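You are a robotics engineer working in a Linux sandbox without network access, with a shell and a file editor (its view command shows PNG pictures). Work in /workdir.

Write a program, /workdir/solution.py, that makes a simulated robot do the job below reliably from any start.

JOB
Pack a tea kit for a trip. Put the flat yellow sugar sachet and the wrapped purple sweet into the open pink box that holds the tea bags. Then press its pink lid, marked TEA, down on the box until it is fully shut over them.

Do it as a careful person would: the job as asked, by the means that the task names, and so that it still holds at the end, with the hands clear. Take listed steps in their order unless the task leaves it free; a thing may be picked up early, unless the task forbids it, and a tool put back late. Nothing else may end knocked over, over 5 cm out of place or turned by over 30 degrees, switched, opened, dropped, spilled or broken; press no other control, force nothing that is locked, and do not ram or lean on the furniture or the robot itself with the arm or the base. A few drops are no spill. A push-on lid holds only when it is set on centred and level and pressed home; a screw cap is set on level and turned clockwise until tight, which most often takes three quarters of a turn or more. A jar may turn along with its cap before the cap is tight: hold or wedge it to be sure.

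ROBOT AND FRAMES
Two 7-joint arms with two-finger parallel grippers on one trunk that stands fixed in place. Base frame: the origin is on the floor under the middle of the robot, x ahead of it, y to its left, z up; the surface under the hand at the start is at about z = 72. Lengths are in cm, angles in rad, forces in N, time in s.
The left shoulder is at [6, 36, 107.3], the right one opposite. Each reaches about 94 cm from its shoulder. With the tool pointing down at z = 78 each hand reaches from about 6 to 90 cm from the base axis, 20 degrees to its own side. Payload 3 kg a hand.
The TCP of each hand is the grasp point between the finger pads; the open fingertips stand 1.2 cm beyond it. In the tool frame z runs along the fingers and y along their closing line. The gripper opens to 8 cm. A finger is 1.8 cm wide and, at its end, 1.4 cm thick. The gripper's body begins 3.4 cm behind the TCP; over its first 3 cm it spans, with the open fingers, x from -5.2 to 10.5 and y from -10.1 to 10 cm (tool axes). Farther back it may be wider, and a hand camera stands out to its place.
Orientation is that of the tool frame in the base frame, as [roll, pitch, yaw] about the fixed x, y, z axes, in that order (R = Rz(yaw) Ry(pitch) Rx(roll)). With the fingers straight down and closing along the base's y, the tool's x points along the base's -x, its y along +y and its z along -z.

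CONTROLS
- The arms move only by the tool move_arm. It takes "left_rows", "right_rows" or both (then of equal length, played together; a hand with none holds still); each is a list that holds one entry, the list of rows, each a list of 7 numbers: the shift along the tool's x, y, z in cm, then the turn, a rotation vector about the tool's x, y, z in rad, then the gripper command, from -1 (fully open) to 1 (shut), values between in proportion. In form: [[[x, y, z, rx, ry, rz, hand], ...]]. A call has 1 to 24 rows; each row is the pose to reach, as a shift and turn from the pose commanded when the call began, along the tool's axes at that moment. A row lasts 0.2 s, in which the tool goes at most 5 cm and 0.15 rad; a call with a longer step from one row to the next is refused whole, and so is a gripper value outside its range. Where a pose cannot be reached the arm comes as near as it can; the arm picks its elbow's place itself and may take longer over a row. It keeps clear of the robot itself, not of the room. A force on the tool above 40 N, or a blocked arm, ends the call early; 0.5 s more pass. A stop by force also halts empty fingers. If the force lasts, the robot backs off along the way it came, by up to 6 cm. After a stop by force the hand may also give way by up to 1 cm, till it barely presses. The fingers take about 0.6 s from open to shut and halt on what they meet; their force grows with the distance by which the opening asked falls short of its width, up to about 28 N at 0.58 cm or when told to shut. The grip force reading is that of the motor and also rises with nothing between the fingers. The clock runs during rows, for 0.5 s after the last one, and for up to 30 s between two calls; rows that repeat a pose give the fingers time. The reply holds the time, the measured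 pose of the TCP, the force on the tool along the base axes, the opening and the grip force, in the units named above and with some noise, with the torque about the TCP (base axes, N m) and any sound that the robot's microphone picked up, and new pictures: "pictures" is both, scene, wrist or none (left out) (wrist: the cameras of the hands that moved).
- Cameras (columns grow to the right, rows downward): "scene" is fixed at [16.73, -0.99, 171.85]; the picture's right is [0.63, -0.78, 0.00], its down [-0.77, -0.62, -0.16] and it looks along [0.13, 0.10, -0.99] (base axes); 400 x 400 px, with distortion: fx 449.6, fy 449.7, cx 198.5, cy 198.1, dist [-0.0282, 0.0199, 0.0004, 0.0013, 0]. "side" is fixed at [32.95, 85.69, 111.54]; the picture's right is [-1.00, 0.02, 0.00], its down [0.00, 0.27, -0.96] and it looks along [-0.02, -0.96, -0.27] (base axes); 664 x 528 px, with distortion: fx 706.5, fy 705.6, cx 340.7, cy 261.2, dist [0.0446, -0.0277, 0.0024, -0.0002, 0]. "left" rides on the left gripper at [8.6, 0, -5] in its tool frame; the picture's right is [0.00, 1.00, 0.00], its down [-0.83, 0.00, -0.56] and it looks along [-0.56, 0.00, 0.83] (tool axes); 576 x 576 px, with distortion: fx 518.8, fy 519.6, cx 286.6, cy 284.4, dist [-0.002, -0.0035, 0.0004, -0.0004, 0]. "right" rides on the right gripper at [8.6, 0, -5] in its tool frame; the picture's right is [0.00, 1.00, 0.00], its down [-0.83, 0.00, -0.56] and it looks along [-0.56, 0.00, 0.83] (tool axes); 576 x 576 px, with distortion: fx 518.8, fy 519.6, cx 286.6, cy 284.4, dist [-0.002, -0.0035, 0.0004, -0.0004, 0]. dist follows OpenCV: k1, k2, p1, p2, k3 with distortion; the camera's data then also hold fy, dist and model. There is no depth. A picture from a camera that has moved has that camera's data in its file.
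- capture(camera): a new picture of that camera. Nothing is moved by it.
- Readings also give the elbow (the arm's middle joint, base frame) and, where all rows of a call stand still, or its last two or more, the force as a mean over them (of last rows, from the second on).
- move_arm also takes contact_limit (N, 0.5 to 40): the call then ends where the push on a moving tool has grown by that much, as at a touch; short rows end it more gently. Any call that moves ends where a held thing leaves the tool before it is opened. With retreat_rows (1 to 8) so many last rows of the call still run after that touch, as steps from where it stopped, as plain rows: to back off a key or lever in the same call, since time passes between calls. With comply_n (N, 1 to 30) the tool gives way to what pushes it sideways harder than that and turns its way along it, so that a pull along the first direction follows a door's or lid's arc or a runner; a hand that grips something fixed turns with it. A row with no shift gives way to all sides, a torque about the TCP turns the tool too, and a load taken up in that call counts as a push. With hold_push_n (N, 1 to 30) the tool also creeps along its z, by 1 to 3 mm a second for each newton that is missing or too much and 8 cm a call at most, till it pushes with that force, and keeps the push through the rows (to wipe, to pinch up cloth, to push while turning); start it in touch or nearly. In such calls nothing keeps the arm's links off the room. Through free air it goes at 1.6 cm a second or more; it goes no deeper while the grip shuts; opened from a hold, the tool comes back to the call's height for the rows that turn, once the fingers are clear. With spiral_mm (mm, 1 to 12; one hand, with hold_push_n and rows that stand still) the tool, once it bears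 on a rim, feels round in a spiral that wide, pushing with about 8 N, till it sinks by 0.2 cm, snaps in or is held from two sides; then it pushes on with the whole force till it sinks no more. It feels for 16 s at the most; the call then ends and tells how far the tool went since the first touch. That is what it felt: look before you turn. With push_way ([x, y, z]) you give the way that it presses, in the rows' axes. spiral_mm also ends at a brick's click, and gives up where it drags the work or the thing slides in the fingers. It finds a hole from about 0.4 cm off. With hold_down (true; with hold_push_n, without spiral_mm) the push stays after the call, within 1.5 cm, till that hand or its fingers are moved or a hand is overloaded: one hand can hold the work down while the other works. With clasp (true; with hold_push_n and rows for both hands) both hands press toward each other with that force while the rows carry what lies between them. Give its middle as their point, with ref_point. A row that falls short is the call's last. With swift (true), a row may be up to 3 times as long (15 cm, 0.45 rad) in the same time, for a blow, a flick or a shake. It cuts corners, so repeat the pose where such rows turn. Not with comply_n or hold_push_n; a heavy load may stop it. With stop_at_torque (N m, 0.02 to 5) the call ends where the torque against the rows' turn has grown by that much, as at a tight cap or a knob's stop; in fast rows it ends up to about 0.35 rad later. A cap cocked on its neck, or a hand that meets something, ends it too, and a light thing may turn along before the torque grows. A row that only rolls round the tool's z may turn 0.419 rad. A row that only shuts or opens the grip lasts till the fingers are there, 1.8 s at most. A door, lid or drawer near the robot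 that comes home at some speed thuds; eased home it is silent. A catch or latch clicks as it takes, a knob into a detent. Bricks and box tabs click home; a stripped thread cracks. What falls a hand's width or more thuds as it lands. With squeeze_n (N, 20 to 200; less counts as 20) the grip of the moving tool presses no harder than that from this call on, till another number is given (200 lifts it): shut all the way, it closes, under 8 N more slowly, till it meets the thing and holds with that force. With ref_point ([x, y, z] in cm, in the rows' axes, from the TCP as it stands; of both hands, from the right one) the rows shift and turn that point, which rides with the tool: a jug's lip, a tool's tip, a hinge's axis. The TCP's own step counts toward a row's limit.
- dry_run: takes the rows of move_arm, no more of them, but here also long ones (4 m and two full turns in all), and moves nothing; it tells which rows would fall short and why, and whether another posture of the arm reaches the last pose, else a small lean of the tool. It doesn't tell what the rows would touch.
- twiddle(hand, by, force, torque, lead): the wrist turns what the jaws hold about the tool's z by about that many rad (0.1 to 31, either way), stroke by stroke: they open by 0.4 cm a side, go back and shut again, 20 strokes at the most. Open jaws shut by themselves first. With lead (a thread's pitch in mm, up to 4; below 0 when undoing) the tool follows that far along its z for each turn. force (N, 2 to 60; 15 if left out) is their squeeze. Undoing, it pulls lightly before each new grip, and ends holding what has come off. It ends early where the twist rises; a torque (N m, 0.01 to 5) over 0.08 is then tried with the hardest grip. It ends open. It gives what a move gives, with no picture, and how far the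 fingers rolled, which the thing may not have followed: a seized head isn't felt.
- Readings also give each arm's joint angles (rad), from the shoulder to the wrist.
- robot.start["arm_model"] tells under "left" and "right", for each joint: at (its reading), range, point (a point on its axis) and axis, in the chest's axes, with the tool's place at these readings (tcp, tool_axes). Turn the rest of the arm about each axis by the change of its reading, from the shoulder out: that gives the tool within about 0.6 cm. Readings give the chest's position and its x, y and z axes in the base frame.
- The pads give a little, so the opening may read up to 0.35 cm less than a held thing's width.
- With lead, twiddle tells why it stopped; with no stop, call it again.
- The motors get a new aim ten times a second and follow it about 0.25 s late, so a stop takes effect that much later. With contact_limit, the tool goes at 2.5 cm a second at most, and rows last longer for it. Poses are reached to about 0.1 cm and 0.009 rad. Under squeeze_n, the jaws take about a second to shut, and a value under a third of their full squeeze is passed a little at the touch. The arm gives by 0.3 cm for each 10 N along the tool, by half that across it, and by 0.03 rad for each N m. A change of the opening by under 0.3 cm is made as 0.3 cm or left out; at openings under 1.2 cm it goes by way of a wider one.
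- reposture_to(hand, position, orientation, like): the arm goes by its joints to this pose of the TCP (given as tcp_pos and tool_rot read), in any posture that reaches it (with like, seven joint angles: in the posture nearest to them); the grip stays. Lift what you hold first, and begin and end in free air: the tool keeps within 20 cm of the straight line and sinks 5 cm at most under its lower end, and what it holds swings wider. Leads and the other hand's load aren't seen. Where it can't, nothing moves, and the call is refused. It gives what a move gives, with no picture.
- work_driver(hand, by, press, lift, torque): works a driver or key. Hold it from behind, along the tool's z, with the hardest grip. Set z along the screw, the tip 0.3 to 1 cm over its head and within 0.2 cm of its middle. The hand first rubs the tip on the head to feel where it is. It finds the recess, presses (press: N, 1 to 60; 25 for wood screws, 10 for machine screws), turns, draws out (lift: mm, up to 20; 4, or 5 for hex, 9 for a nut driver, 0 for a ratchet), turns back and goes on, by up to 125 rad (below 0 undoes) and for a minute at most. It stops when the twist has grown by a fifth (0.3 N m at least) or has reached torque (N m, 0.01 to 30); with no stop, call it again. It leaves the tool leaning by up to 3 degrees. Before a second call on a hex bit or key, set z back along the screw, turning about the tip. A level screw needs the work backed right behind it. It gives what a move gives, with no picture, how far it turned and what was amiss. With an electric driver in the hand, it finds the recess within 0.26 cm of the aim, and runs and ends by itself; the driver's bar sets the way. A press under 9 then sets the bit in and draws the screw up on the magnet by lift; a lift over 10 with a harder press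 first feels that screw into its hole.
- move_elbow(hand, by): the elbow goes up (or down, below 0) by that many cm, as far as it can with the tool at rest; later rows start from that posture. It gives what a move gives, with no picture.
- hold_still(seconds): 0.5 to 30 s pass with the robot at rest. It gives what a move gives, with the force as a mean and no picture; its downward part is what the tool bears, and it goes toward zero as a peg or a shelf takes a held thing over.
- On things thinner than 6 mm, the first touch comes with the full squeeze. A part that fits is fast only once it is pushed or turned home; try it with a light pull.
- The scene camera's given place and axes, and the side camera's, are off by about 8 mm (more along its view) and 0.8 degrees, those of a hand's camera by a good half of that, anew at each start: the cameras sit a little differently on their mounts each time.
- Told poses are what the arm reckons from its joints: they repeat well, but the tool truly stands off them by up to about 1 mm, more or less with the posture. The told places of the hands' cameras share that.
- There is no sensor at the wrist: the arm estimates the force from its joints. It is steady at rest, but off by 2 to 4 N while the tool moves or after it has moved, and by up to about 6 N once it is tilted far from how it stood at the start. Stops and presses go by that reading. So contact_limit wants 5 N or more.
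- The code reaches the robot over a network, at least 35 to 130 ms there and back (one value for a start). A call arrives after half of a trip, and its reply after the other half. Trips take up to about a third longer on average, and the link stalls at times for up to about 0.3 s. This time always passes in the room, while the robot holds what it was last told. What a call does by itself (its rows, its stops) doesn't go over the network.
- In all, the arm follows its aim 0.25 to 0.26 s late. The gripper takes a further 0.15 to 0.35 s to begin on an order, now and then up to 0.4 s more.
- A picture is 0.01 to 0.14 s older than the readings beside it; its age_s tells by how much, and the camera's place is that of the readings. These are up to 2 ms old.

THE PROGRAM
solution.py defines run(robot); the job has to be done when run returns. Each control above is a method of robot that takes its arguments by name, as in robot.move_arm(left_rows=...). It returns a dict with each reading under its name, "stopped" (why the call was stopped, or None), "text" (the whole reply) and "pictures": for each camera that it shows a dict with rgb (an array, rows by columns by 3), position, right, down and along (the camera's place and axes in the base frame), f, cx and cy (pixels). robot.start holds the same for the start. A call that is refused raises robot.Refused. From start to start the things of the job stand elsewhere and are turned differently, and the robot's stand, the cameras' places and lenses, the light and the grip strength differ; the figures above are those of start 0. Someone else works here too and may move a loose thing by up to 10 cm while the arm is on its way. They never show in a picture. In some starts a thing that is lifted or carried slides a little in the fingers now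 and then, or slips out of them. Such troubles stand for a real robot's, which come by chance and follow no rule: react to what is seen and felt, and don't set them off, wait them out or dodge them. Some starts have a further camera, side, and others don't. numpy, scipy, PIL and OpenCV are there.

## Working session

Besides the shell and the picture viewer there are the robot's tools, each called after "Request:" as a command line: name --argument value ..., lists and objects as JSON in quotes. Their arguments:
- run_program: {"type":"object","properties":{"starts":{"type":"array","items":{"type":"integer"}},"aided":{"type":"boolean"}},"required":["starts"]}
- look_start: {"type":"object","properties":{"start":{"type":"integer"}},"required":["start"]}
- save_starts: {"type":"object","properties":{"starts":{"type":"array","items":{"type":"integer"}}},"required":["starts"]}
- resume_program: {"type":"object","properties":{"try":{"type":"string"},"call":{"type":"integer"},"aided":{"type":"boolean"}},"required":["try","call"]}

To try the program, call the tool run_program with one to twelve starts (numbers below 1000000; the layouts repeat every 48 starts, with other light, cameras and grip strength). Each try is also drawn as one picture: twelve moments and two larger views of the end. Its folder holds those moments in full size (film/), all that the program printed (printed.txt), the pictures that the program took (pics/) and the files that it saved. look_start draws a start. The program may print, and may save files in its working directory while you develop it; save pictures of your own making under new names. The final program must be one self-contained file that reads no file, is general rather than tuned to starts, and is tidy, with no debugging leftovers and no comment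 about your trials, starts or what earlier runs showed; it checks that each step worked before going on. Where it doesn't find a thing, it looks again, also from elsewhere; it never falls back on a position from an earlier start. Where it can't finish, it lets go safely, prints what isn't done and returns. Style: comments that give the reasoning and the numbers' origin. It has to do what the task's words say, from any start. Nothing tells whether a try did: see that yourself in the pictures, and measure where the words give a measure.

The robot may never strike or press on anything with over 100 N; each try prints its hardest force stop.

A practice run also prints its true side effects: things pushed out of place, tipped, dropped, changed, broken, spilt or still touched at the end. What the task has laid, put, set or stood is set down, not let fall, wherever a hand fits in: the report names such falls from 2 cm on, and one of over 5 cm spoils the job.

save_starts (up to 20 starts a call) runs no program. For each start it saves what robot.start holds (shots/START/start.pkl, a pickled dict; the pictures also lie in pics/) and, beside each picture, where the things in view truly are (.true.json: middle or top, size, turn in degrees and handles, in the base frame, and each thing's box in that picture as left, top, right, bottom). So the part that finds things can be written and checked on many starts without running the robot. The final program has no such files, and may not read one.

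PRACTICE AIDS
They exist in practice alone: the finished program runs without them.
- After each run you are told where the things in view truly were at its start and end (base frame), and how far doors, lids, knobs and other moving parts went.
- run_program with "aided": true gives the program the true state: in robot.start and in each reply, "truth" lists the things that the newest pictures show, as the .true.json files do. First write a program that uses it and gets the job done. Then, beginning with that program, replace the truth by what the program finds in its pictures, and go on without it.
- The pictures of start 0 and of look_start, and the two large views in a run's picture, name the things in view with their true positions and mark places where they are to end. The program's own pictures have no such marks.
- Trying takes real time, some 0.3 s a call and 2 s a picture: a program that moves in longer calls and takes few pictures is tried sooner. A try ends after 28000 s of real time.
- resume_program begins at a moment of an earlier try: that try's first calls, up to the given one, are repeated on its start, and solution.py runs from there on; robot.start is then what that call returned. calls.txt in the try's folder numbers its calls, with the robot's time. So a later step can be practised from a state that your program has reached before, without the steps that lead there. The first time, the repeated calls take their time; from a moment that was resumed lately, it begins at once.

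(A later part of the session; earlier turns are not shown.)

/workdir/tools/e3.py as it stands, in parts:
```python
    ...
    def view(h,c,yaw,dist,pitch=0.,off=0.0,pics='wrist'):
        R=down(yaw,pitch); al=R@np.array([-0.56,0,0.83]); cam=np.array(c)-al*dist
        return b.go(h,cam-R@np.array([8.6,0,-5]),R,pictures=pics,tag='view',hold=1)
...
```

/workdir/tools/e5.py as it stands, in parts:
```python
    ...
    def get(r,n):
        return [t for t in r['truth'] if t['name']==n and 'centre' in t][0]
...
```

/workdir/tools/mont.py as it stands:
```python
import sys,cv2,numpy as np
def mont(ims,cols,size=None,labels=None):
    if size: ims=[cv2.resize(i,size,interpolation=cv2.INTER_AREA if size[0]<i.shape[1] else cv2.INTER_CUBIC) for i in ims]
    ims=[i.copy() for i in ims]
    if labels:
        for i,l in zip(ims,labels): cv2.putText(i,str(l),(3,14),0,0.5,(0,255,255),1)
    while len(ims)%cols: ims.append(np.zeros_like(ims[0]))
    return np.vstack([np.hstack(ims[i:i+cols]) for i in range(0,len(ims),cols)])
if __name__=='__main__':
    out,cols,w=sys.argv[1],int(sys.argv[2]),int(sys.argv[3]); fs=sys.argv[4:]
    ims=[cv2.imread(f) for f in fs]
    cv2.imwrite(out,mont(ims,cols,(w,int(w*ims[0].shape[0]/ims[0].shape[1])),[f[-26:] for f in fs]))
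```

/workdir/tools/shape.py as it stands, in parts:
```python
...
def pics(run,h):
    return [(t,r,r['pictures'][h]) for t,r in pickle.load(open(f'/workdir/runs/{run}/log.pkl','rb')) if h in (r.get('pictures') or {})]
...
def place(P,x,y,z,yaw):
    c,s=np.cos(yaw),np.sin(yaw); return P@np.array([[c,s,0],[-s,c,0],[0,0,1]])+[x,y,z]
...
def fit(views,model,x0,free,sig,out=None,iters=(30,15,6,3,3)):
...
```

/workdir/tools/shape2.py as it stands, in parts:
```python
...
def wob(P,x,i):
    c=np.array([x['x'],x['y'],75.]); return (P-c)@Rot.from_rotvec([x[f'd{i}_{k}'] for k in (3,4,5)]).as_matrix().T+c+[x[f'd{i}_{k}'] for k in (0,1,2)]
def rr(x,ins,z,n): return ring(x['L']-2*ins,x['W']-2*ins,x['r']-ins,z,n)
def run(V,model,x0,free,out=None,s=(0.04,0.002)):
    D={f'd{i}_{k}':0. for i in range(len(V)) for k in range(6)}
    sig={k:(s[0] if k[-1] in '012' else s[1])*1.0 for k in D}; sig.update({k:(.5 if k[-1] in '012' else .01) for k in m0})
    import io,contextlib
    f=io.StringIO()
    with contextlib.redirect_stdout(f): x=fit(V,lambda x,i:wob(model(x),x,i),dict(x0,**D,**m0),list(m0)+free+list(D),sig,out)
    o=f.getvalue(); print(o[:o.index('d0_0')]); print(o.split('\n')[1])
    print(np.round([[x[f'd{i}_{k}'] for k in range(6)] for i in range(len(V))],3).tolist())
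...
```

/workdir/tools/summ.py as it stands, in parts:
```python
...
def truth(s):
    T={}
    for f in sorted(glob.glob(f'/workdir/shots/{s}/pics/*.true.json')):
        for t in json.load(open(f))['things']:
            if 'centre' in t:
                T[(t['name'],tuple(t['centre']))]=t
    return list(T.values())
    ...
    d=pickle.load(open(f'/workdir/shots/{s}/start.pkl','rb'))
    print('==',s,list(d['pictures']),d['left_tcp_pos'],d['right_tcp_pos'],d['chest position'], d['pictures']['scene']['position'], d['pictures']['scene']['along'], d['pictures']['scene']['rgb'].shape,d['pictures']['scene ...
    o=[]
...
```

```bash
cd /workdir/tools; python3 - <<'E'
s=open('shape2.py').read()
s=s.replace("with contextlib.redirect_stdout(f): x=fit(V,lambda x,i:wob(model(x),x,i),dict(x0,**D,**m0),list(m0)+free+list(D),sig,out)",
"""with contextlib.redirect_stdout(io.StringIO()): x1=fit(V,lambda x,i:wob(model(x),x,i),dict(x0,**D,**m0),list(m0)+free[:3],{k:sig[k] for k in m0})
    sig.update({k:0.3 for k in free[3:]})
    with contextlib.redirect_stdout(f): x=fit(V,lambda x,i:wob(model(x),x,i),x1,list(m0)+free+list(D),sig,out,iters=(4,3,3,3))""")
open('shape2.py','w').write(s)
E
python3 shape2.py
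```

```text
m0=0.4678(0.021) m1=0.2681(0.016) m2=-0.2603(0.030) m3=0.0068(0.001) m4=0.0102(0.001) m5=0.0026(0.002) x=50.3546(0.009) y=2.2593(0.009) yaw=-0.3737(0.002) W=6.6105(0.002) H=4.6365(0.040) r=1.1808(0.003) tp=0.3000(0.090) b=0.6570(0.031) c=0.0404(0.032) bias=-0.0079(0.081) 
184 med 0.05 | 184 med 0.08 | 181 med 0.05 | 199 med 0.06 | 201 med 0.06 | 210 med 0.06 | 
[[-0.006, -0.014, 0.048, 0.0, -0.0, 0.0], [-0.002, 0.004, 0.03, 0.001, -0.0, 0.001], [0.002, 0.001, 0.001, 0.0, 0.0, 0.0], [0.026, 0.005, -0.023, -0.0, 0.001, -0.001], [0.002, -0.007, -0.011, 0.0, -0.0, -0.0], [-0.009, 0.009, 0.001, -0.0, 0.0, -0.0]]
m0=-0.1663(0.038) m1=-0.0081(0.035) m2=0.2919(0.039) m3=-0.0047(0.001) m4=-0.0104(0.002) m5=-0.0062(0.002) x=33.6406(0.008) y=14.5785(0.008) yaw=-0.8652(0.003) W=6.6111(0.003) H=4.7006(0.053) r=1.1805(0.005) tp=0.4705(0.049) b=0.4865(0.048) c=0.2780(0.017) bias=0.0800(0.090) 
128 med 0.06 | 179 med 0.22 | 156 med 0.10 | 153 med 0.08 | 159 med 0.08 | 154 med 0.08 | 
[[-0.02, -0.001, 0.005, 0.0, -0.0, -0.0], [0.013, -0.034, -0.083, 0.008, -0.0, 0.01], [0.002, 0.005, 0.023, -0.0, -0.0, -0.0], [-0.002, -0.007, 0.012, 0.001, -0.001, 0.0], [0.028, 0.015, -0.004, 0.0, -0.0, 0.0], [-0.012, 0.003, -0.018, 0.0, 0.0, -0.0]]
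m0=0.4674(0.020) m1=0.2628(0.016) m2=-0.2530(0.032) m3=0.0066(0.001) m4=0.0102(0.001) m5=0.0024(0.002) x=50.3536(0.009) y=2.2593(0.009) yaw=-0.3735(0.002) W=6.6094(0.002) H=4.6599(0.041) r=1.2047(0.003) tp=0.3000(0.090) b=0.6777(0.032) c=0.0727(0.030) bias=0.0153(0.081) 
183 med 0.04 | 181 med 0.06 | 181 med 0.05 | 201 med 0.04 | 199 med 0.04 | 207 med 0.04 | 
[[-0.007, -0.014, 0.046, 0.0, 0.0, 0.0], [-0.001, 0.004, 0.029, 0.0, -0.0, 0.0], [0.003, 0.0, -0.0, 0.0, 0.0, 0.0], [0.024, 0.005, -0.02, 0.0, 0.0, -0.001], [0.001, -0.008, -0.012, 0.0, -0.0, -0.0], [-0.011, 0.01, 0.002, -0.0, 0.0, -0.0]]
m0=-0.1474(0.037) m1=-0.0104(0.031) m2=0.3337(0.034) m3=-0.0037(0.001) m4=-0.0113(0.002) m5=-0.0036(0.002) x=33.6374(0.008) y=14.5788(0.007) yaw=-0.8684(0.003) W=6.6084(0.003) H=4.6119(0.044) r=1.2080(0.005) tp=0.4170(0.038) b=0.4460(0.039) c=0.2404(0.016) bias=0.1066(0.099) 
118 med 0.06 | 177 med 0.23 | 165 med 0.08 | 159 med 0.07 | 162 med 0.07 | 158 med 0.08 | 
[[-0.022, -0.001, 0.004, 0.0, 0.0, -0.0], [0.01, -0.027, -0.042, 0.01, 0.0, 0.015], [0.002, 0.004, 0.028, -0.0, -0.0, -0.0], [-0.003, -0.005, 0.011, 0.0, -0.0, 0.0], [0.033, 0.015, -0.0, 0.0, -0.0, 0.0], [-0.007, 0.003, -0.014, 0.0, -0.0, -0.0]]
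```

```bash
cd /workdir/tools; cat > shape3.py <<'E'
from shape2 import *
L=pics('005_start11','left'); print([t for t,r,p in L])
V=[p for t,r,p in L[8:12]]
for n in (3,4,6):
    lid=lambda x:place(np.vstack([rr(x,x['tp'],x['b'],n),rr(x,0,x['H']-x['c'],n),rr(x,x['c2'],x['H'],n)]),x['x'],x['y'],x['z'],x['yaw'])
    x0=dict(x=44,y=29,z=72,yaw=np.radians(-90),L=10,W=7.4,H=1.1,r=1.6,tp=0.05,b=0.,c=0.1,c2=0.1,bias=0)
    run(V,lid,x0,['x','y','yaw','W','r','tp','c','b'],'/workdir/tmp/m.png' if n==3 else None,s=(0.02,0.001))
E
python3 shape3.py; python3 -c "
import cv2
i=cv2.imread('/workdir/tmp/m.png'); import numpy as np
cv2.imwrite('/workdir/tmp/m.png',np.hstack([i[:576,576:],i[576:,:576]]))"
```

```text
['pre', 'grasp h', 'close', 'lift', 'in', 'open', 'up', 'view', 'pre', 'pre', 'pre', 'grasp h', 'close', 'lift', 'over', 'over']
m0=63.3829(0.151) m1=0.0609(0.159) m2=-0.2573(0.157) m3=-0.0160(0.002) m4=-0.0012(0.002) m5=-0.0035(0.003) x=-19.1878(0.155) y=29.5910(0.202) yaw=-1.5663(0.004) W=7.6110(0.009) r=1.2997(0.009) tp=-0.0299(0.004) c=0.0770(0.092) b=-0.2326(0.093) 
166 med 0.22 | 209 med 0.25 | 173 med 0.17 | 218 med 0.17 | 
[[-0.004, -0.326, -0.646, 0.0, 0.0, -0.0], [-0.001, -0.21, -0.149, -0.0, -0.0, -0.0], [0.003, -0.002, -0.003, 0.013, -0.004, -0.0], [0.002, 0.045, 0.031, 0.017, -0.0, 0.0]]
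m0=63.0881(0.150) m1=-0.3016(0.146) m2=-0.1818(0.121) m3=-0.0430(0.001) m4=-0.0008(0.002) m5=0.0009(0.003) x=-18.8912(0.152) y=29.3311(0.178) yaw=-1.5699(0.003) W=7.6061(0.007) r=1.4647(0.007) tp=0.0037(0.003) c=0.0923(0.065) b=-0.0489(0.065) 
161 med 0.16 | 205 med 0.14 | 218 med 0.44 | 220 med 0.15 | 
[[-0.029, -0.0, -0.624, 0.048, 0.0, -0.0], [-0.009, -0.049, -0.126, 0.038, 0.0, -0.0], [0.023, 0.008, -0.005, 0.027, -0.0, 0.0], [0.007, -0.002, 0.021, 0.044, -0.0, -0.0]]
m0=63.1100(0.149) m1=-0.4931(0.144) m2=-0.3033(0.117) m3=-0.0413(0.001) m4=-0.0027(0.002) m5=0.0017(0.003) x=-18.8881(0.152) y=29.0914(0.175) yaw=-1.5712(0.003) W=7.6163(0.007) r=1.5348(0.006) tp=-0.0204(0.003) c=0.1237(0.062) b=-0.0211(0.062) 
164 med 0.14 | 204 med 0.14 | 229 med 0.36 | 220 med 0.14 | 
[[-0.016, 0.0, -0.642, 0.047, 0.0, -0.0], [-0.003, -0.046, -0.132, 0.038, 0.0, -0.0], [0.024, 0.005, -0.005, 0.027, -0.0, 0.0], [0.005, -0.002, 0.022, 0.043, -0.0, -0.0]]
```

View /workdir/tmp/m.png

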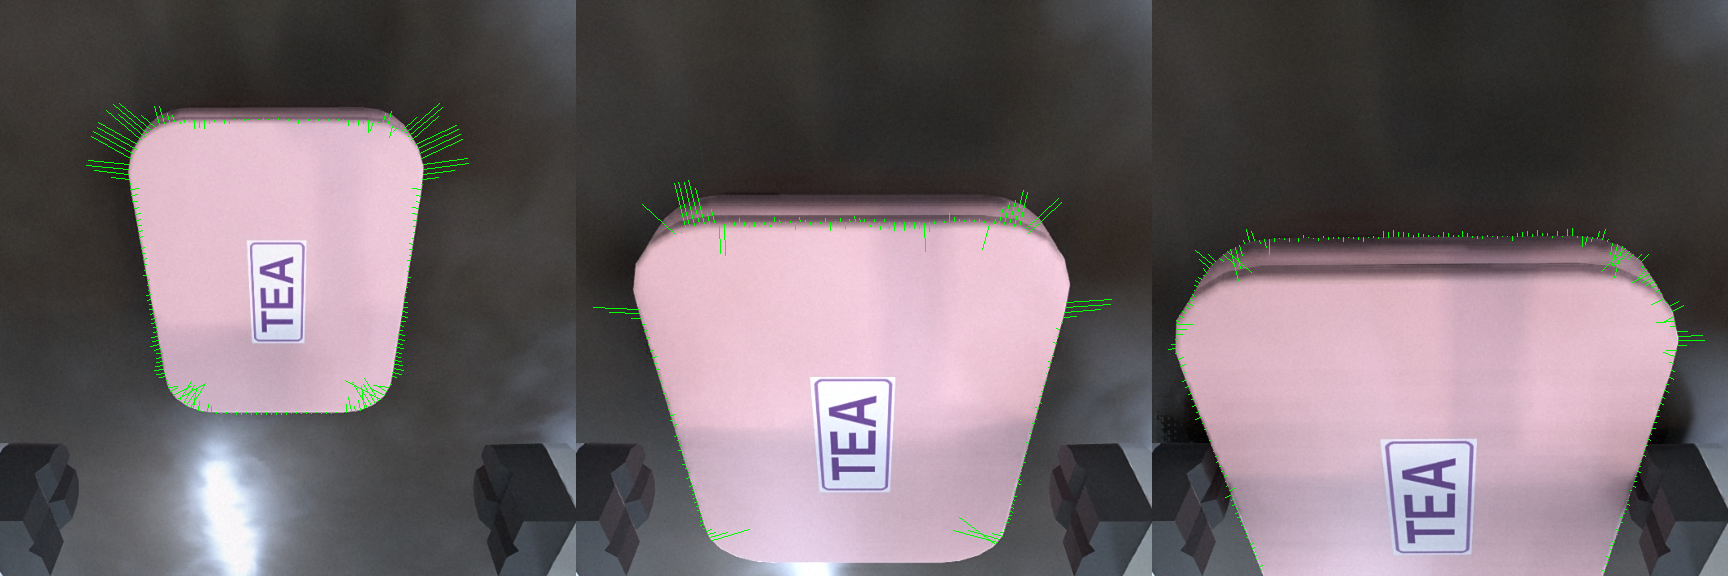

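```bash
cd /workdir/tools; cat > col.py <<'E'
import pickle,json,os,numpy as np,cv2
import matplotlib; 
E
python3 -c "import matplotlib" ; cat > col.py <<'E'
import pickle,json,os,numpy as np,cv2
S={}
for s in range(32):
    d=pickle.load(open(f'/workdir/shots/{s}/start.pkl','rb'))
    for c,p in d['pictures'].items():
        im=cv2.GaussianBlur(p['rgb'],(0,0),0.8).astype(float)+4
        for t in json.load(open(f'/workdir/shots/{s}/pics/000_{c}.true.json'))['things']:
            if 'box' not in t: continue
            l,u,r,b=t['box']; q=im[u:b,l:r].reshape(-1,3)
            if len(q)<60: continue
            v=q.max(1); q=q[v>=np.percentile(v,70)]; m=np.median(q,0)
            S.setdefault((t['name'],'wrist' if c in('left','right') else c),[]).append([np.log(m[0]/m[1]),np.log(m[2]/m[1]),m.max()])
        q=im.reshape(-1,3); v=q.max(1); m=np.median(q[v<np.percentile(v,60)],0)
        S.setdefault(('bg','wrist' if c in('left','right') else c),[]).append([np.log(m[0]/m[1]),np.log(m[2]/m[1]),m.max()])
for k,v in sorted(S.items()):
    if any(n in k[0] for n in ('bg','cup','tea b','sweet','sachet','sponge','napkin')):
        v=np.array(v); P=np.percentile(v,[0,10,50,90,100],axis=0)
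        print(f'{k[0]:20s}{k[1]:6s}{len(v):3d} r/g',np.round(P[:,0],2),'b/g',np.round(P[:,1],2),'v',P[:,2].astype(int))
E
python3 col.py
```

```text
bg                  scene  32 r/g [-0.09 -0.02  0.    0.07  0.12] b/g [-0.13 -0.1  -0.05 -0.02 -0.02] v [35 38 43 47 52]
bg                  side   32 r/g [-0.11 -0.1  -0.06 -0.    0.04] b/g [-0.06 -0.02  0.04  0.08  0.11] v [37 44 50 60 68]
bg                  wrist  64 r/g [-0.07 -0.01  0.04  0.08  0.12] b/g [-0.13 -0.11 -0.06 -0.02 -0.02] v [38 44 55 62 67]
black napkin holder scene  17 r/g [-0.06 -0.03  0.    0.06  0.07] b/g [-0.1  -0.07 -0.03  0.    0.03] v [33 34 36 44 46]
black napkin holder side    9 r/g [-0.13 -0.12 -0.04  0.    0.  ] b/g [-0.05 -0.04  0.04  0.09  0.1 ] v [ 27  36  56 121 240]
black napkin holder wrist  25 r/g [-0.05 -0.04  0.02  0.04  0.13] b/g [-0.09 -0.06 -0.02  0.03  0.04] v [42 50 57 65 68]
gold-banded cup     scene  57 r/g [-0.15 -0.12 -0.07 -0.03  0.02] b/g [-0.12 -0.06  0.01  0.07  0.09] v [117 132 150 171 210]
gold-banded cup     side   60 r/g [-0.15 -0.12 -0.09 -0.04 -0.02] b/g [-0.11 -0.05  0.02  0.09  0.12] v [ 81 101 122 143 159]
gold-banded cup     wrist  54 r/g [-0.17 -0.12 -0.07 -0.03  0.01] b/g [-0.1  -0.05  0.    0.08  0.11] v [ 91 140 197 236 257]
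pink tea box        scene  32 r/g [0.03 0.04 0.09 0.13 0.18] b/g [-0.12 -0.08 -0.04 -0.02  0.02] v [118 123 136 155 164]
pink tea box        side   32 r/g [0.07 0.12 0.17 0.22 0.24] b/g [-0.02 -0.01  0.04  0.09  0.11] v [ 97  99 115 138 149]
pink tea box        wrist   3 r/g [0.09 0.1  0.13 0.18 0.19] b/g [-0.06 -0.05 -0.01  0.06  0.08] v [168 170 180 186 188]
pink tea box lid    scene  31 r/g [0.06 0.15 0.18 0.23 0.26] b/g [-0.01  0.03  0.06  0.09  0.1 ] v [162 169 189 208 222]
pink tea box lid    side   31 r/g [0.1  0.11 0.17 0.2  0.23] b/g [0.03 0.04 0.08 0.1  0.11] v [130 143 166 198 207]
pink tea box lid    wrist   7 r/g [-0.12  0.02  0.17  0.19  0.19] b/g [0.02 0.03 0.06 0.08 0.09] v [171 180 204 230 242]
sponge              scene  21 r/g [-0.58 -0.53 -0.23 -0.02  0.03] b/g [-0.52 -0.4  -0.32  0.04  0.06] v [ 65  67  82 168 177]
sponge              side   17 r/g [-0.38 -0.36  0.    0.09  0.11] b/g [-0.62 -0.57 -0.29 -0.15 -0.09] v [ 65  68  76  97 104]
sponge              wrist   6 r/g [-0.62 -0.59 -0.53 -0.46 -0.45] b/g [-0.35 -0.35 -0.33 -0.3  -0.29] v [ 76  84 105 108 110]
tea bag             scene  51 r/g [0.   0.02 0.05 0.09 0.15] b/g [-0.11 -0.1  -0.07 -0.05  0.  ] v [122 126 141 167 171]
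tea bag             side   28 r/g [0.01 0.04 0.08 0.15 0.18] b/g [-0.09 -0.08 -0.04  0.04  0.06] v [107 112 126 144 155]
tea bag             wrist   8 r/g [0.04 0.06 0.09 0.16 0.17] b/g [-0.09 -0.08 -0.07  0.06  0.07] v [149 151 176 190 208]
wrapped sweet       scene  32 r/g [0.07 0.08 0.1  0.16 0.17] b/g [0.08 0.25 0.32 0.35 0.36] v [124 140 165 193 217]
wrapped sweet       side   32 r/g [-0.13  0.04  0.1   0.13  0.16] b/g [0.16 0.25 0.31 0.35 0.37] v [109 116 143 164 191]
wrapped sweet       wrist   8 r/g [0.08 0.08 0.13 0.14 0.15] b/g [0.28 0.29 0.32 0.34 0.34] v [200 200 231 247 257]
yellow sugar sachet scene  32 r/g [-0.05 -0.04 -0.01  0.03  0.06] b/g [-1.51 -1.41 -1.34 -1.23 -1.16] v [148 158 173 194 221]
yellow sugar sachet side   32 r/g [-0.08 -0.04 -0.02  0.01  0.02] b/g [-1.48 -1.45 -1.31 -1.19 -0.31] v [117 127 153 179 201]
yellow sugar sachet wrist   5 r/g [-0.13 -0.12 -0.01  0.03  0.03] b/g [-1.62 -1.56 -1.32 -0.02  0.07] v [ 70  74 198 230 250]Traceback (most recent call last):
  File "<string>", line 1, in <module>
    import matplotlib
ModuleNotFoundError: No module named 'matplotlib'
```

```bash
mkdir -p /workdir/src; cd /workdir; python3 - <<'E'
import pickle
S=set()
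for s in range(32):
    d=pickle.load(open(f'shots/{s}/start.pkl','rb'))
    for c,p in d['pictures'].items(): S.add((c,p.get('model'),p['rgb'].shape, round(p['f'],-1) if c in('left','right') else 0))
print(sorted(S))
E
cat > src/a_head.py <<'E'
"""Pack the tea kit: sugar sachet and sweet into the open tea box, then shut its lid.

The scene camera only says roughly where things are. Everything that needs
precision is measured with a hand camera, whose mounting error is first
calibrated on the tea box. The lid has about 1 mm of play on the box, so a
held thing and the box are measured in one and the same picture just before
they meet. Lengths are in cm, angles in rad, forces in N.
"""
from functools import cached_property

import cv2
import numpy as np
from scipy import ndimage
from scipy.spatial.transform import Rotation

SACHET, SWEET, LID, BOX, SHUT_BOX = "sachet", "sweet", "lid", "tea box", "shut box"

TABLE = 72.0            # from the task; each grasp feels for the exact height
RIM = 4.6               # the box's height
LID_HEIGHT = 1.1
SHUT_HEIGHT = 5.0       # the lid's skirt reaches 0.7 down over the rim


# ------------------------------------------------------------------ geometry

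def pose(position, rotation):
    result = np.eye(4)
    result[:3, :3], result[:3, 3] = rotation, position
    return result


def upright(x, y, z, yaw):
    return pose([x, y, z], Rotation.from_euler("z", yaw).as_matrix())


def offset(step):
    """The pose for a shift and a rotation vector, six numbers in all."""
    return pose(step[:3], Rotation.from_rotvec(step[3:]).as_matrix())


def step_of(transform):
    return np.r_[transform[:3, 3], Rotation.from_matrix(transform[:3, :3]).as_rotvec()]


def apply(transform, points):
    return points @ transform[:3, :3].T + transform[:3, 3]


def yaw_of(transform):
    return np.arctan2(transform[1, 0], transform[0, 0])


def wrap(angle, period=2 * np.pi):
    return (angle + period / 2) % period - period / 2


def ring(length, width, radius, z, facets=6):
    """A rectangle with rounded corners, level at height z."""
    points = []
    for quarter, (sx, sy) in enumerate(((1, 1), (-1, 1), (-1, -1), (1, -1))):
        for angle in (quarter + np.linspace(0, 1, facets + 1)) * np.pi / 2:
            points.append([sx * (length / 2 - radius) + radius * np.cos(angle),
                           sy * (width / 2 - radius) + radius * np.sin(angle), z])
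    return np.array(points)


# Convex outlines, measured in close-up pictures. Each thing's origin is the
# middle of its underside and its x runs along its length.
BOX_RIM = ring(9.2, 6.6, 1.2, RIM - 0.03)
BOX_FOOT = ring(9.2, 6.6, 1.2, 0.6)             # below this the wall curves inward
LID_TOP = ring(10.0, 7.4, 1.6, LID_HEIGHT - 0.08, 4)
LID_SHAPE = np.vstack([ring(9.9, 7.3, 1.55, 0.0, 4), LID_TOP])
SHAPES = {
    BOX: np.vstack([BOX_FOOT, BOX_RIM]),
    LID: LID_SHAPE,
    SHUT_BOX: np.vstack([BOX_FOOT, LID_SHAPE + [0, 0, SHUT_HEIGHT - LID_HEIGHT]]),
    SACHET: np.vstack([ring(10.0, 1.8, 0.0, 0.2, 0), ring(10.0, 1.8, 0.0, 0.45, 0)]),
    SWEET: np.vstack([ring(3.6, 2.0, 0.0, 0.55, 0), ring(1.8, 1.6, 0.0, 1.1, 0)]),
}


E
cat > src/b_vision.py <<'E'
# -------------------------------------------------------------------- vision

def sample(image, pixels, outside=0.0):
    return ndimage.map_coordinates(image, [pixels[..., 1], pixels[..., 0]], order=1, cval=outside)


class Shot:
    """One picture, its camera, and the colour masks drawn from it."""

    def __init__(self, picture, mount=None):
        self.rgb = np.asarray(picture["rgb"], np.float32)
        axes = np.column_stack([picture["right"], picture["down"], picture["along"]])
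        self.told = pose(picture["position"], Rotation.from_matrix(axes).as_matrix())
        self.mount = np.eye(4) if mount is None else mount
        self.focal = np.array([picture["f"], picture.get("fy", picture["f"])], float)
        self.centre = np.array([picture["cx"], picture["cy"]], float)
        self.dist = np.array(picture.get("dist", np.zeros(5)), float)

    @property
    def camera(self):
        return self.told @ self.mount

    def project(self, points):
        camera = self.camera
        local = (points - camera[:3, 3]) @ camera[:3, :3]
        depth = np.maximum(local[..., 2], 0.1)
        x, y = (np.clip(local[..., i] / depth, -1.5, 1.5) for i in (0, 1))
        k1, k2, p1, p2, k3 = self.dist
        r2 = x * x + y * y
        scale = 1 + r2 * (k1 + r2 * (k2 + r2 * k3))
        return np.stack([x * scale + 2 * p1 * x * y + p2 * (r2 + 2 * x * x),
                         y * scale + 2 * p2 * x * y + p1 * (r2 + 2 * y * y)], -1) * self.focal + self.centre

    def on_level(self, pixels, z):
        """Where the rays through these pixels meet the level plane at height z."""
        plain = (np.asarray(pixels, float).reshape(-1, 1, 2) - self.centre) / self.focal
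        plain = cv2.undistortPoints(plain, np.eye(3), self.dist)[:, 0]
        camera = self.camera
        rays = np.c_[plain, np.ones(len(plain))] @ camera[:3, :3].T
        return camera[:3, 3] + rays * ((z - camera[2, 3]) / np.minimum(rays[:, 2:], -0.05))

    def pixels_per_cm(self, point):
        return self.focal[0] / np.linalg.norm(point - self.camera[:3, 3])

    def holds(self, pixels, border=0):
        size = np.array(self.rgb.shape[1::-1])
        return ((pixels >= border) & (pixels <= size - 1 - border)).all(-1)

    def region(self, points):
        """The part of the picture that the convex hull of these points covers."""
        mask = np.zeros(self.rgb.shape[:2], np.uint8)
        cv2.fillConvexPoly(mask, cv2.convexHull(self.project(points).round().astype(np.int32)), 1)
        return mask > 0

    @cached_property
    def tones(self):
        """ln(red/green), ln(blue/green), and brightness as a multiple of the table's.

        Ratios do not depend on exposure or shade. The table fills the darker
        part of every picture, so a low percentile gives its brightness.
        """
        smooth = cv2.GaussianBlur(self.rgb, (0, 0), 0.8) + 4
        red, green, blue = np.moveaxis(smooth, 2, 0)
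        value = smooth.max(2)
        return np.log(red / green), np.log(blue / green), value / np.percentile(value, 30)

    @cached_property
    def masks(self):
        """Typical (red, blue) tones: pink (0.17, 0.06), purple (0.11, 0.31), yellow
        (0, -1.3); the table (0.04, -0.06), cups (-0.07, 0), the sponge's foam (0.1, -0.6).
        """
        red, blue, light = self.tones
        pink = (red > 0.06) & (red + blue > 0.11) & (blue > -0.05) & (blue < red + 0.04) & (light > 1.6)
        purple = (red > 0.0) & (blue > 0.17) & (blue > red + 0.07) & (light > 1.4)
        yellow = (abs(red) < 0.16) & (blue < -0.8) & (light > 1.4)
        return {BOX: pink, LID: pink, SHUT_BOX: pink, SWEET: purple, SACHET: yellow}

    @cached_property
    def pink_solids(self):
        """Pink things as filled areas: labels and the box's inside count too."""
        closed = cv2.morphologyEx(self.masks[BOX].astype(np.uint8), cv2.MORPH_CLOSE, np.ones((5, 5)))
        return ndimage.binary_fill_holes(closed)

    def silhouette(self, name, where, spacing):
        """Points of a shape (its own frame) on its outline in the picture, and outward normals."""
        shape = SHAPES[name]
        pixels = self.project(apply(where, shape))
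        first = cv2.convexHull(pixels.astype(np.float32), returnPoints=False)[:, 0]
        second = np.roll(first, -1)
        sides = pixels[second] - pixels[first]
        lengths = np.linalg.norm(sides, axis=1) + 1e-9
        ends = np.cumsum(lengths)
        along = np.arange(spacing / 2, ends[-1], spacing)
        side = np.searchsorted(ends, along)
        left = ((ends[side] - along) / lengths[side])[:, None]
        normals = np.c_[sides[side, 1], -sides[side, 0]] / lengths[side, None]
        return shape[first[side]] * left + shape[second[side]] * (1 - left), normals

    def edges(self, name, where, reach):
        """Look up to reach pixels across a shape's outline for its true edge.

        Far searches use the colour mask, which shading inside the thing cannot
        mislead; near ones use the picture itself, for a fraction of a pixel.
        Returns outline points, normals, edge pixels, and how many were in view.
        """
        points, normals = self.silhouette(name, where, 5.0)
        pixels = self.project(apply(where, points))
        seen = self.holds(pixels, 8)
        points, normals, pixels = points[seen], normals[seen], pixels[seen]
        mask = self.masks[name].astype(np.float32)
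        if reach > 4:
            image, least = cv2.GaussianBlur(self.pink_solids.astype(np.float32) if name != SACHET else mask,
                                            (0, 0), 1.5), 0.3
        else:
            image, least = self.rgb[..., 0] - (self.rgb[..., 2] if name == SACHET else 0), 10.0
        across = np.arange(-reach - 2.5, reach + 2.6, 0.5)
        profile = sample(image, pixels[:, None] + normals[:, None] * across[:, None], np.nan)
        fall = np.nan_to_num(profile[:, :-4] - profile[:, 4:])
        peak = np.argmax(fall[:, 3:-3], axis=1) + 3
        window = peak[:, None] + np.arange(-3, 4)
        weight = np.take_along_axis(fall, window, 1)
        height = weight[:, 3]
        weight = np.maximum(weight - height[:, None] / 2, 1e-9)
        found = pixels + normals * ((weight * across[window + 2]).sum(1) / weight.sum(1))[:, None]
        inside = np.maximum(sample(mask, found - 2 * normals), sample(mask, found - 6 * normals))
        good = (height > least) & (inside > 0.5) & (sample(mask, found + 5 * normals) < 0.5)
        return points[good], normals[good], found[good], len(points)


def fit_edges(name, shots, placing, spread, reaches):
    """Adjust some numbers until a shape's outline lies on the edges in the shots.

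    placing(numbers, shot) gives the shape's pose; the numbers start at zero and
    are expected within spread of it. Returns them and, for each shot, the share
    of the outline in view that has an edge within 1.5 pixels.
    """
    spread = np.asarray(spread, float)
    numbers = np.zeros(len(spread))

    def gaps(trial):
        return [((shot.project(apply(placing(trial, shot), points)) - found) * normals).sum(1)
                for shot, (points, normals, found, _) in zip(shots, edges)]

    for reach in reaches:
        edges = [shot.edges(name, placing(numbers, shot), reach) for shot in shots]
        for _ in range(4):
            gap = np.concatenate(gaps(numbers))
            slope = np.column_stack([(np.concatenate(gaps(numbers + nudge)) - gap) / 1e-4
                                     for nudge in 1e-4 * np.eye(len(numbers))])
            # Cauchy weights: edges of other things nearby must not pull.
            weight = 1 / (1 + (gap / max(0.7, reach / 4)) ** 2)
            numbers = numbers - np.linalg.solve(slope.T @ (slope * weight[:, None]) + np.diag(spread ** -2),
                                                slope.T @ (gap * weight) + numbers / spread ** 2)
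    return numbers, [(abs(gap) < 1.5).sum() / max(edge[3], 30) for gap, edge in zip(gaps(numbers), edges)]


# How far a pose may give in a fit: x, y, z, then turns about them. A thing on
# the table is level, but the arm's told pose is off by up to 1 mm.
STANDING = (2, 2, 0.02, 0.001, 0.001, 0.5)
LOOSE = (2, 2, 0.5, 0.05, 0.05, 0.5)


def fit(name, shot, guess, spread=STANDING, reaches=(24, 12, 6, 3, 2)):
    numbers, (support,) = fit_edges(name, [shot], lambda step, _: guess @ offset(step), spread, reaches)
    return guess @ offset(numbers), support


def best_match(name, shot, seed):
    """The place and turn near seed at which a pink shape best bounds a pink area."""
    solid = shot.pink_solids.astype(np.float32)
    scale = shot.pixels_per_cm(seed)
    grid = np.arange(-3, 3.1, 0.3)
    shifts = np.array([[x, y, 0] for x in grid for y in grid])
    best = (-np.inf, None)
    for yaw in np.radians(np.arange(0, 180, 7.5)):
        where = upright(seed[0], seed[1], TABLE, yaw)
        points, normals = shot.silhouette(name, where, 0.8 * scale)
        pixels = shot.project(apply(where, points) + shifts[:, None])
        across = normals * max(0.3 * scale, 1.5)
        score = (sample(solid, pixels - across, 0.5) - sample(solid, pixels + across, 0.5)).mean(1)
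        if score.max() > best[0]:
            best = (score.max(), upright(*(where[:3, 3] + shifts[score.argmax()]), yaw))
    return best


def spot_pink(name, shot):
    """Poses that the open box or the loose lid may have, the likeliest first."""
    depth = cv2.distanceTransform(np.pad(shot.pink_solids, 1).astype(np.uint8), cv2.DIST_L2, 5)[1:-1, 1:-1]
    found = []
    for _ in range(6):
        row, column = np.unravel_index(depth.argmax(), depth.shape)
        seed = shot.on_level([column, row], TABLE + (0.5 if name == LID else RIM / 2))[0]
        scale = shot.pixels_per_cm(seed)
        if depth[row, column] < 1.2 * scale:
            break
        cv2.circle(depth, (int(column), int(row)), int(5.5 * scale), 0, -1)
        score, where = best_match(name, shot, seed)
        # A lid is pink but for its label (7 % of it); the box shows its tea bags.
        top = shot.region(apply(where, LID_TOP if name == LID else BOX_RIM))
        hollow = (top & ~shot.masks[name]).sum() / max(top.sum(), 1)
        if score > 0.3 and (hollow > 0.22) == (name == BOX):
            rival = best_match(SHUT_BOX, shot, seed)[0] if name == LID else 0.0
            found.append((score - max(rival - score, 0.0) * 3, where))
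    return [where for _, where in sorted(found, key=lambda entry: -entry[0])]


def spot_small(name, shot, base=TABLE):
    """Poses that the sachet or the sweet may have, the best match in size first."""
    length, width, area, height = (10.0, 1.8, 17.0, 0.35) if name == SACHET else (3.6, 2.0, 6.0, 0.6)
    mask = cv2.morphologyEx(shot.masks[name].astype(np.uint8), cv2.MORPH_CLOSE, np.ones((3, 3)))
    found = []
    for contour in cv2.findContours(mask, cv2.RETR_EXTERNAL, cv2.CHAIN_APPROX_NONE)[0]:
        if len(contour) < 12:
            continue
        outline = shot.on_level(contour[:, 0], base + height)[:, :2].astype(np.float32)
        moments = cv2.moments(outline)
        if not 0.2 * area < moments["m00"] < 2.0 * area or on_label(shot, contour[:, 0]):
            continue
        yaw = 0.5 * np.arctan2(2 * moments["mu11"], moments["mu20"] - moments["mu02"])
        axes = np.array([[np.cos(yaw), np.sin(yaw)], [-np.sin(yaw), np.cos(yaw)]])
        low, high = (outline @ axes.T).min(0), (outline @ axes.T).max(0)
        misfit = abs(np.log((high - low) / [length, width])).sum()
        if misfit < 1.2:
            found.append((misfit, upright(*((low + high) / 2 @ axes), base, yaw)))
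    return [where for _, where in sorted(found, key=lambda entry: entry[0])]


def on_label(shot, contour):
    """The labels' print is purple too, but unlike the sweet it has white all round it."""
    middle = contour.mean(0)
    around = middle + (contour - middle) * 1.3
    return np.median(sample(shot.tones[2], around)) > 1.2 * np.median(sample(shot.tones[2], contour.astype(float))) + 0.8


def spot(name, shot):
    return spot_pink(name, shot) if name in (BOX, LID) else spot_small(name, shot)


E
cat > tools/lib.py <<'E'
import glob,pickle,sys
exec(''.join(open(f).read() for f in sorted(glob.glob('/workdir/src/[a-z]_*.py'))))
sys.path.insert(0,'/workdir/tools')
from mont import mont
def pics(run,h):
    return [(t,r,r['pictures'][h]) for t,r in pickle.load(open(f'/workdir/runs/{run}/log.pkl','rb')) if h in (r.get('pictures') or {})]
def overlay(sh):
    im=sh.rgb[...,::-1].astype(np.uint8).copy()
    for m,c in ((sh.masks[BOX],(0,255,0)),(sh.masks[SWEET],(0,0,255)),(sh.masks[SACHET],(255,128,0))):
        e=m&~ndimage.binary_erosion(m); im[e]=c
    return im
def draw(im,sh,name,T,c=(0,255,255)):
    cv2.polylines(im,[cv2.convexHull(sh.project(apply(T,SHAPES[name])).round().astype(np.int32))],True,c,1)
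E
cat > tools/t_spot.py <<'E'
from lib import *
from summ import truth
import time
N={BOX:'pink tea box',LID:'pink tea box lid',SACHET:'yellow sugar sachet',SWEET:'wrapped sweet'}
ims=[]
for s in range(32):
    d=pickle.load(open(f'/workdir/shots/{s}/start.pkl','rb')); T={t['name']:t for t in truth(s)}
    t0=time.time(); sh=Shot(d['pictures']['scene']); im=overlay(sh); o=f'{s:2d} '
    for n in N:
        c=spot(n,sh); t=T.get(N[n])
        for w in c: draw(im,sh,n,w)
        o+=f'| {n} '+(' '.join('%.1f'%np.linalg.norm(w[:2,3]-t['centre'][:2])+('/%.0f'%np.degrees(wrap(yaw_of(w)-np.radians(t.get('yaw',35)),np.pi)) if i==0 else '') for i,w in enumerate(c)) if t else '?%d'%len(c)).ljust(14)
    print(o,'%.1fs'%(time.time()-t0)); ims.append(im)
cv2.imwrite('/workdir/tmp/m.png',mont(ims[16:28],4))
E
cd tools; python3 t_spot.py
```

```text
[('left', 'radial', (576, 576, 3), 520.0), ('right', 'radial', (576, 576, 3), 520.0), ('scene', 'radial', (400, 400, 3), 0), ('side', 'radial', (528, 664, 3), 0)]
 0 | tea box 1.0/-4 39.3 38.1| lid 1.2/0 42.4    | sachet 1.1/-1        | sweet 1.3/-3 43.4    0.5s
 1 | tea box 0.9/-3 0.4    | lid 1.0/0 1.5 44.2 42.5| sachet 0.9/0         | sweet 0.9/-2         0.6s
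 2 | tea box 0.8/-2        | lid 0.9/0 40.6 40.5| sachet 1.0/1         | sweet 0.9/2          0.4s
 3 | tea box 2.1/-1        | lid 2.3/0         | sachet 5.0/12        | sweet 2.3/3          0.2s
 4 | tea box 1.3/-0 1.3    | lid 1.5/0 2.3 40.6 40.3| sachet 1.0/-0        | sweet 1.1/-1         0.6s
 5 | tea box 0.5/-3        | lid 0.6/0 42.6 42.2| sachet 0.6/-0        | sweet 0.7/-3 21.5    0.4s
 6 | tea box 0.7/-2 39.5 39.5| lid 0.6/0         | sachet 0.7/-0        | sweet 0.6/0          0.4s
 7 | tea box 0.2/2         | lid 0.7/0 1.4 41.0| sachet 0.3/-0        | sweet 0.1/-2         0.4s
 8 | tea box 2.2/0 50.5 50.6 1.1 51.3| lid 2.3/0 1.6 43.8| sachet 2.5/0         | sweet 2.5/1          0.6s
 9 | tea box 2.0/-2        | lid 1.8/0 44.9 43.9 2.2| sachet 2.6/-0        | sweet 1.9/-3         0.6s
10 | tea box 1.6/-3        | lid 2.1/0         | sachet 2.0/-0        | sweet 2.6/1 24.1     0.3s
11 | tea box 0.6/-0 2.0    | lid 0.7/0 41.1 40.8| sachet 0.8/0         | sweet 0.6/-2         0.5s
12 | tea box 0.6/2 2.2     | lid ?4            | sachet 0.8/-0        | sweet 0.9/-0         0.5s
13 | tea box 1.2/2         | lid 1.5/0 1.1 42.8| sachet 1.2/1         | sweet 1.2/-2 50.0    0.5s
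14 | tea box 1.7/-3        | lid 1.9/0 2.4 41.2 40.2| sachet 1.3/-0        | sweet 1.5/-2         0.5s
15 | tea box 0.4/5 2.0     | lid 0.2/0 40.7 40.7 0.7| sachet 0.2/0         | sweet 0.1/1          0.6s
16 | tea box 0.8/2 41.5    | lid 1.4/0 43.0 1.9 43.3 43.1| sachet 0.7/-1        | sweet 1.0/2          0.6s
17 | tea box 1.4/1 32.0    | lid 42.2/38 41.2 41.6| sachet 1.5/-1        | sweet 1.4/0          0.5s
18 | tea box 2.0/4 33.6 33.4 3.2| lid 1.8/0         | sachet 2.0/0         | sweet 1.9/1          0.4s
19 | tea box 0.7/-1 16.5   | lid 42.3/38 41.1  | sachet 0.5/-0        | sweet 0.6/-0         0.3s
20 | tea box 0.7/2 39.0 39.1| lid 0.7/0 1.5     | sachet 1.0/0         | sweet                0.4s
21 | tea box 0.7/-1        | lid 0.7/0 42.1 1.4 40.8 40.9| sachet 0.9/-0        | sweet 1.1/1          0.6s
22 | tea box 1.9/0 2.3 36.9| lid 2.0/0 42.7 41.3| sachet 2.3/0         | sweet 2.0/-2         0.5s
23 | tea box 0.8/3 2.7     | lid 1.1/0 1.1 41.1 41.6| sachet 0.5/-1        | sweet 0.6/-0         0.6s
24 | tea box 1.0/-2 36.8   | lid 1.0/0 0.8 41.6 41.5 40.8| sachet 1.3/1         | sweet 1.4/0          0.6s
25 | tea box 2.3/3 13.1    | lid 2.1/0 1.9     | sachet 2.4/0         | sweet 2.0/0          0.3s
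26 | tea box 0.6/2 24.3    | lid 1.1/0 42.0 41.9| sachet 0.4/1         | sweet 0.2/2          0.5s
27 | tea box 1.5/-1 1.8    | lid 1.9/0 1.1 43.9 42.8| sachet 1.8/-0        | sweet 1.9/-3         0.6s
28 | tea box 0.9/2 1.1     | lid 0.9/0         | sachet 0.8/5         | sweet 0.9/4          0.3s
29 | tea box 1.2/1         | lid 1.2/0 40.1    | sachet 1.0/0         | sweet 1.1/-3         0.4s
30 | tea box 0.8/2 25.7    | lid 43.5/38 42.4 43.3 0.7 1.0| sachet 1.2/-0        | sweet 1.1/-0 36.5    0.6s
31 | tea box 0.4/-3 1.4 28.6 31.6| lid 0.4/0 42.1    | sachet 0.5/0         | sweet 0.4/2          0.5s
```

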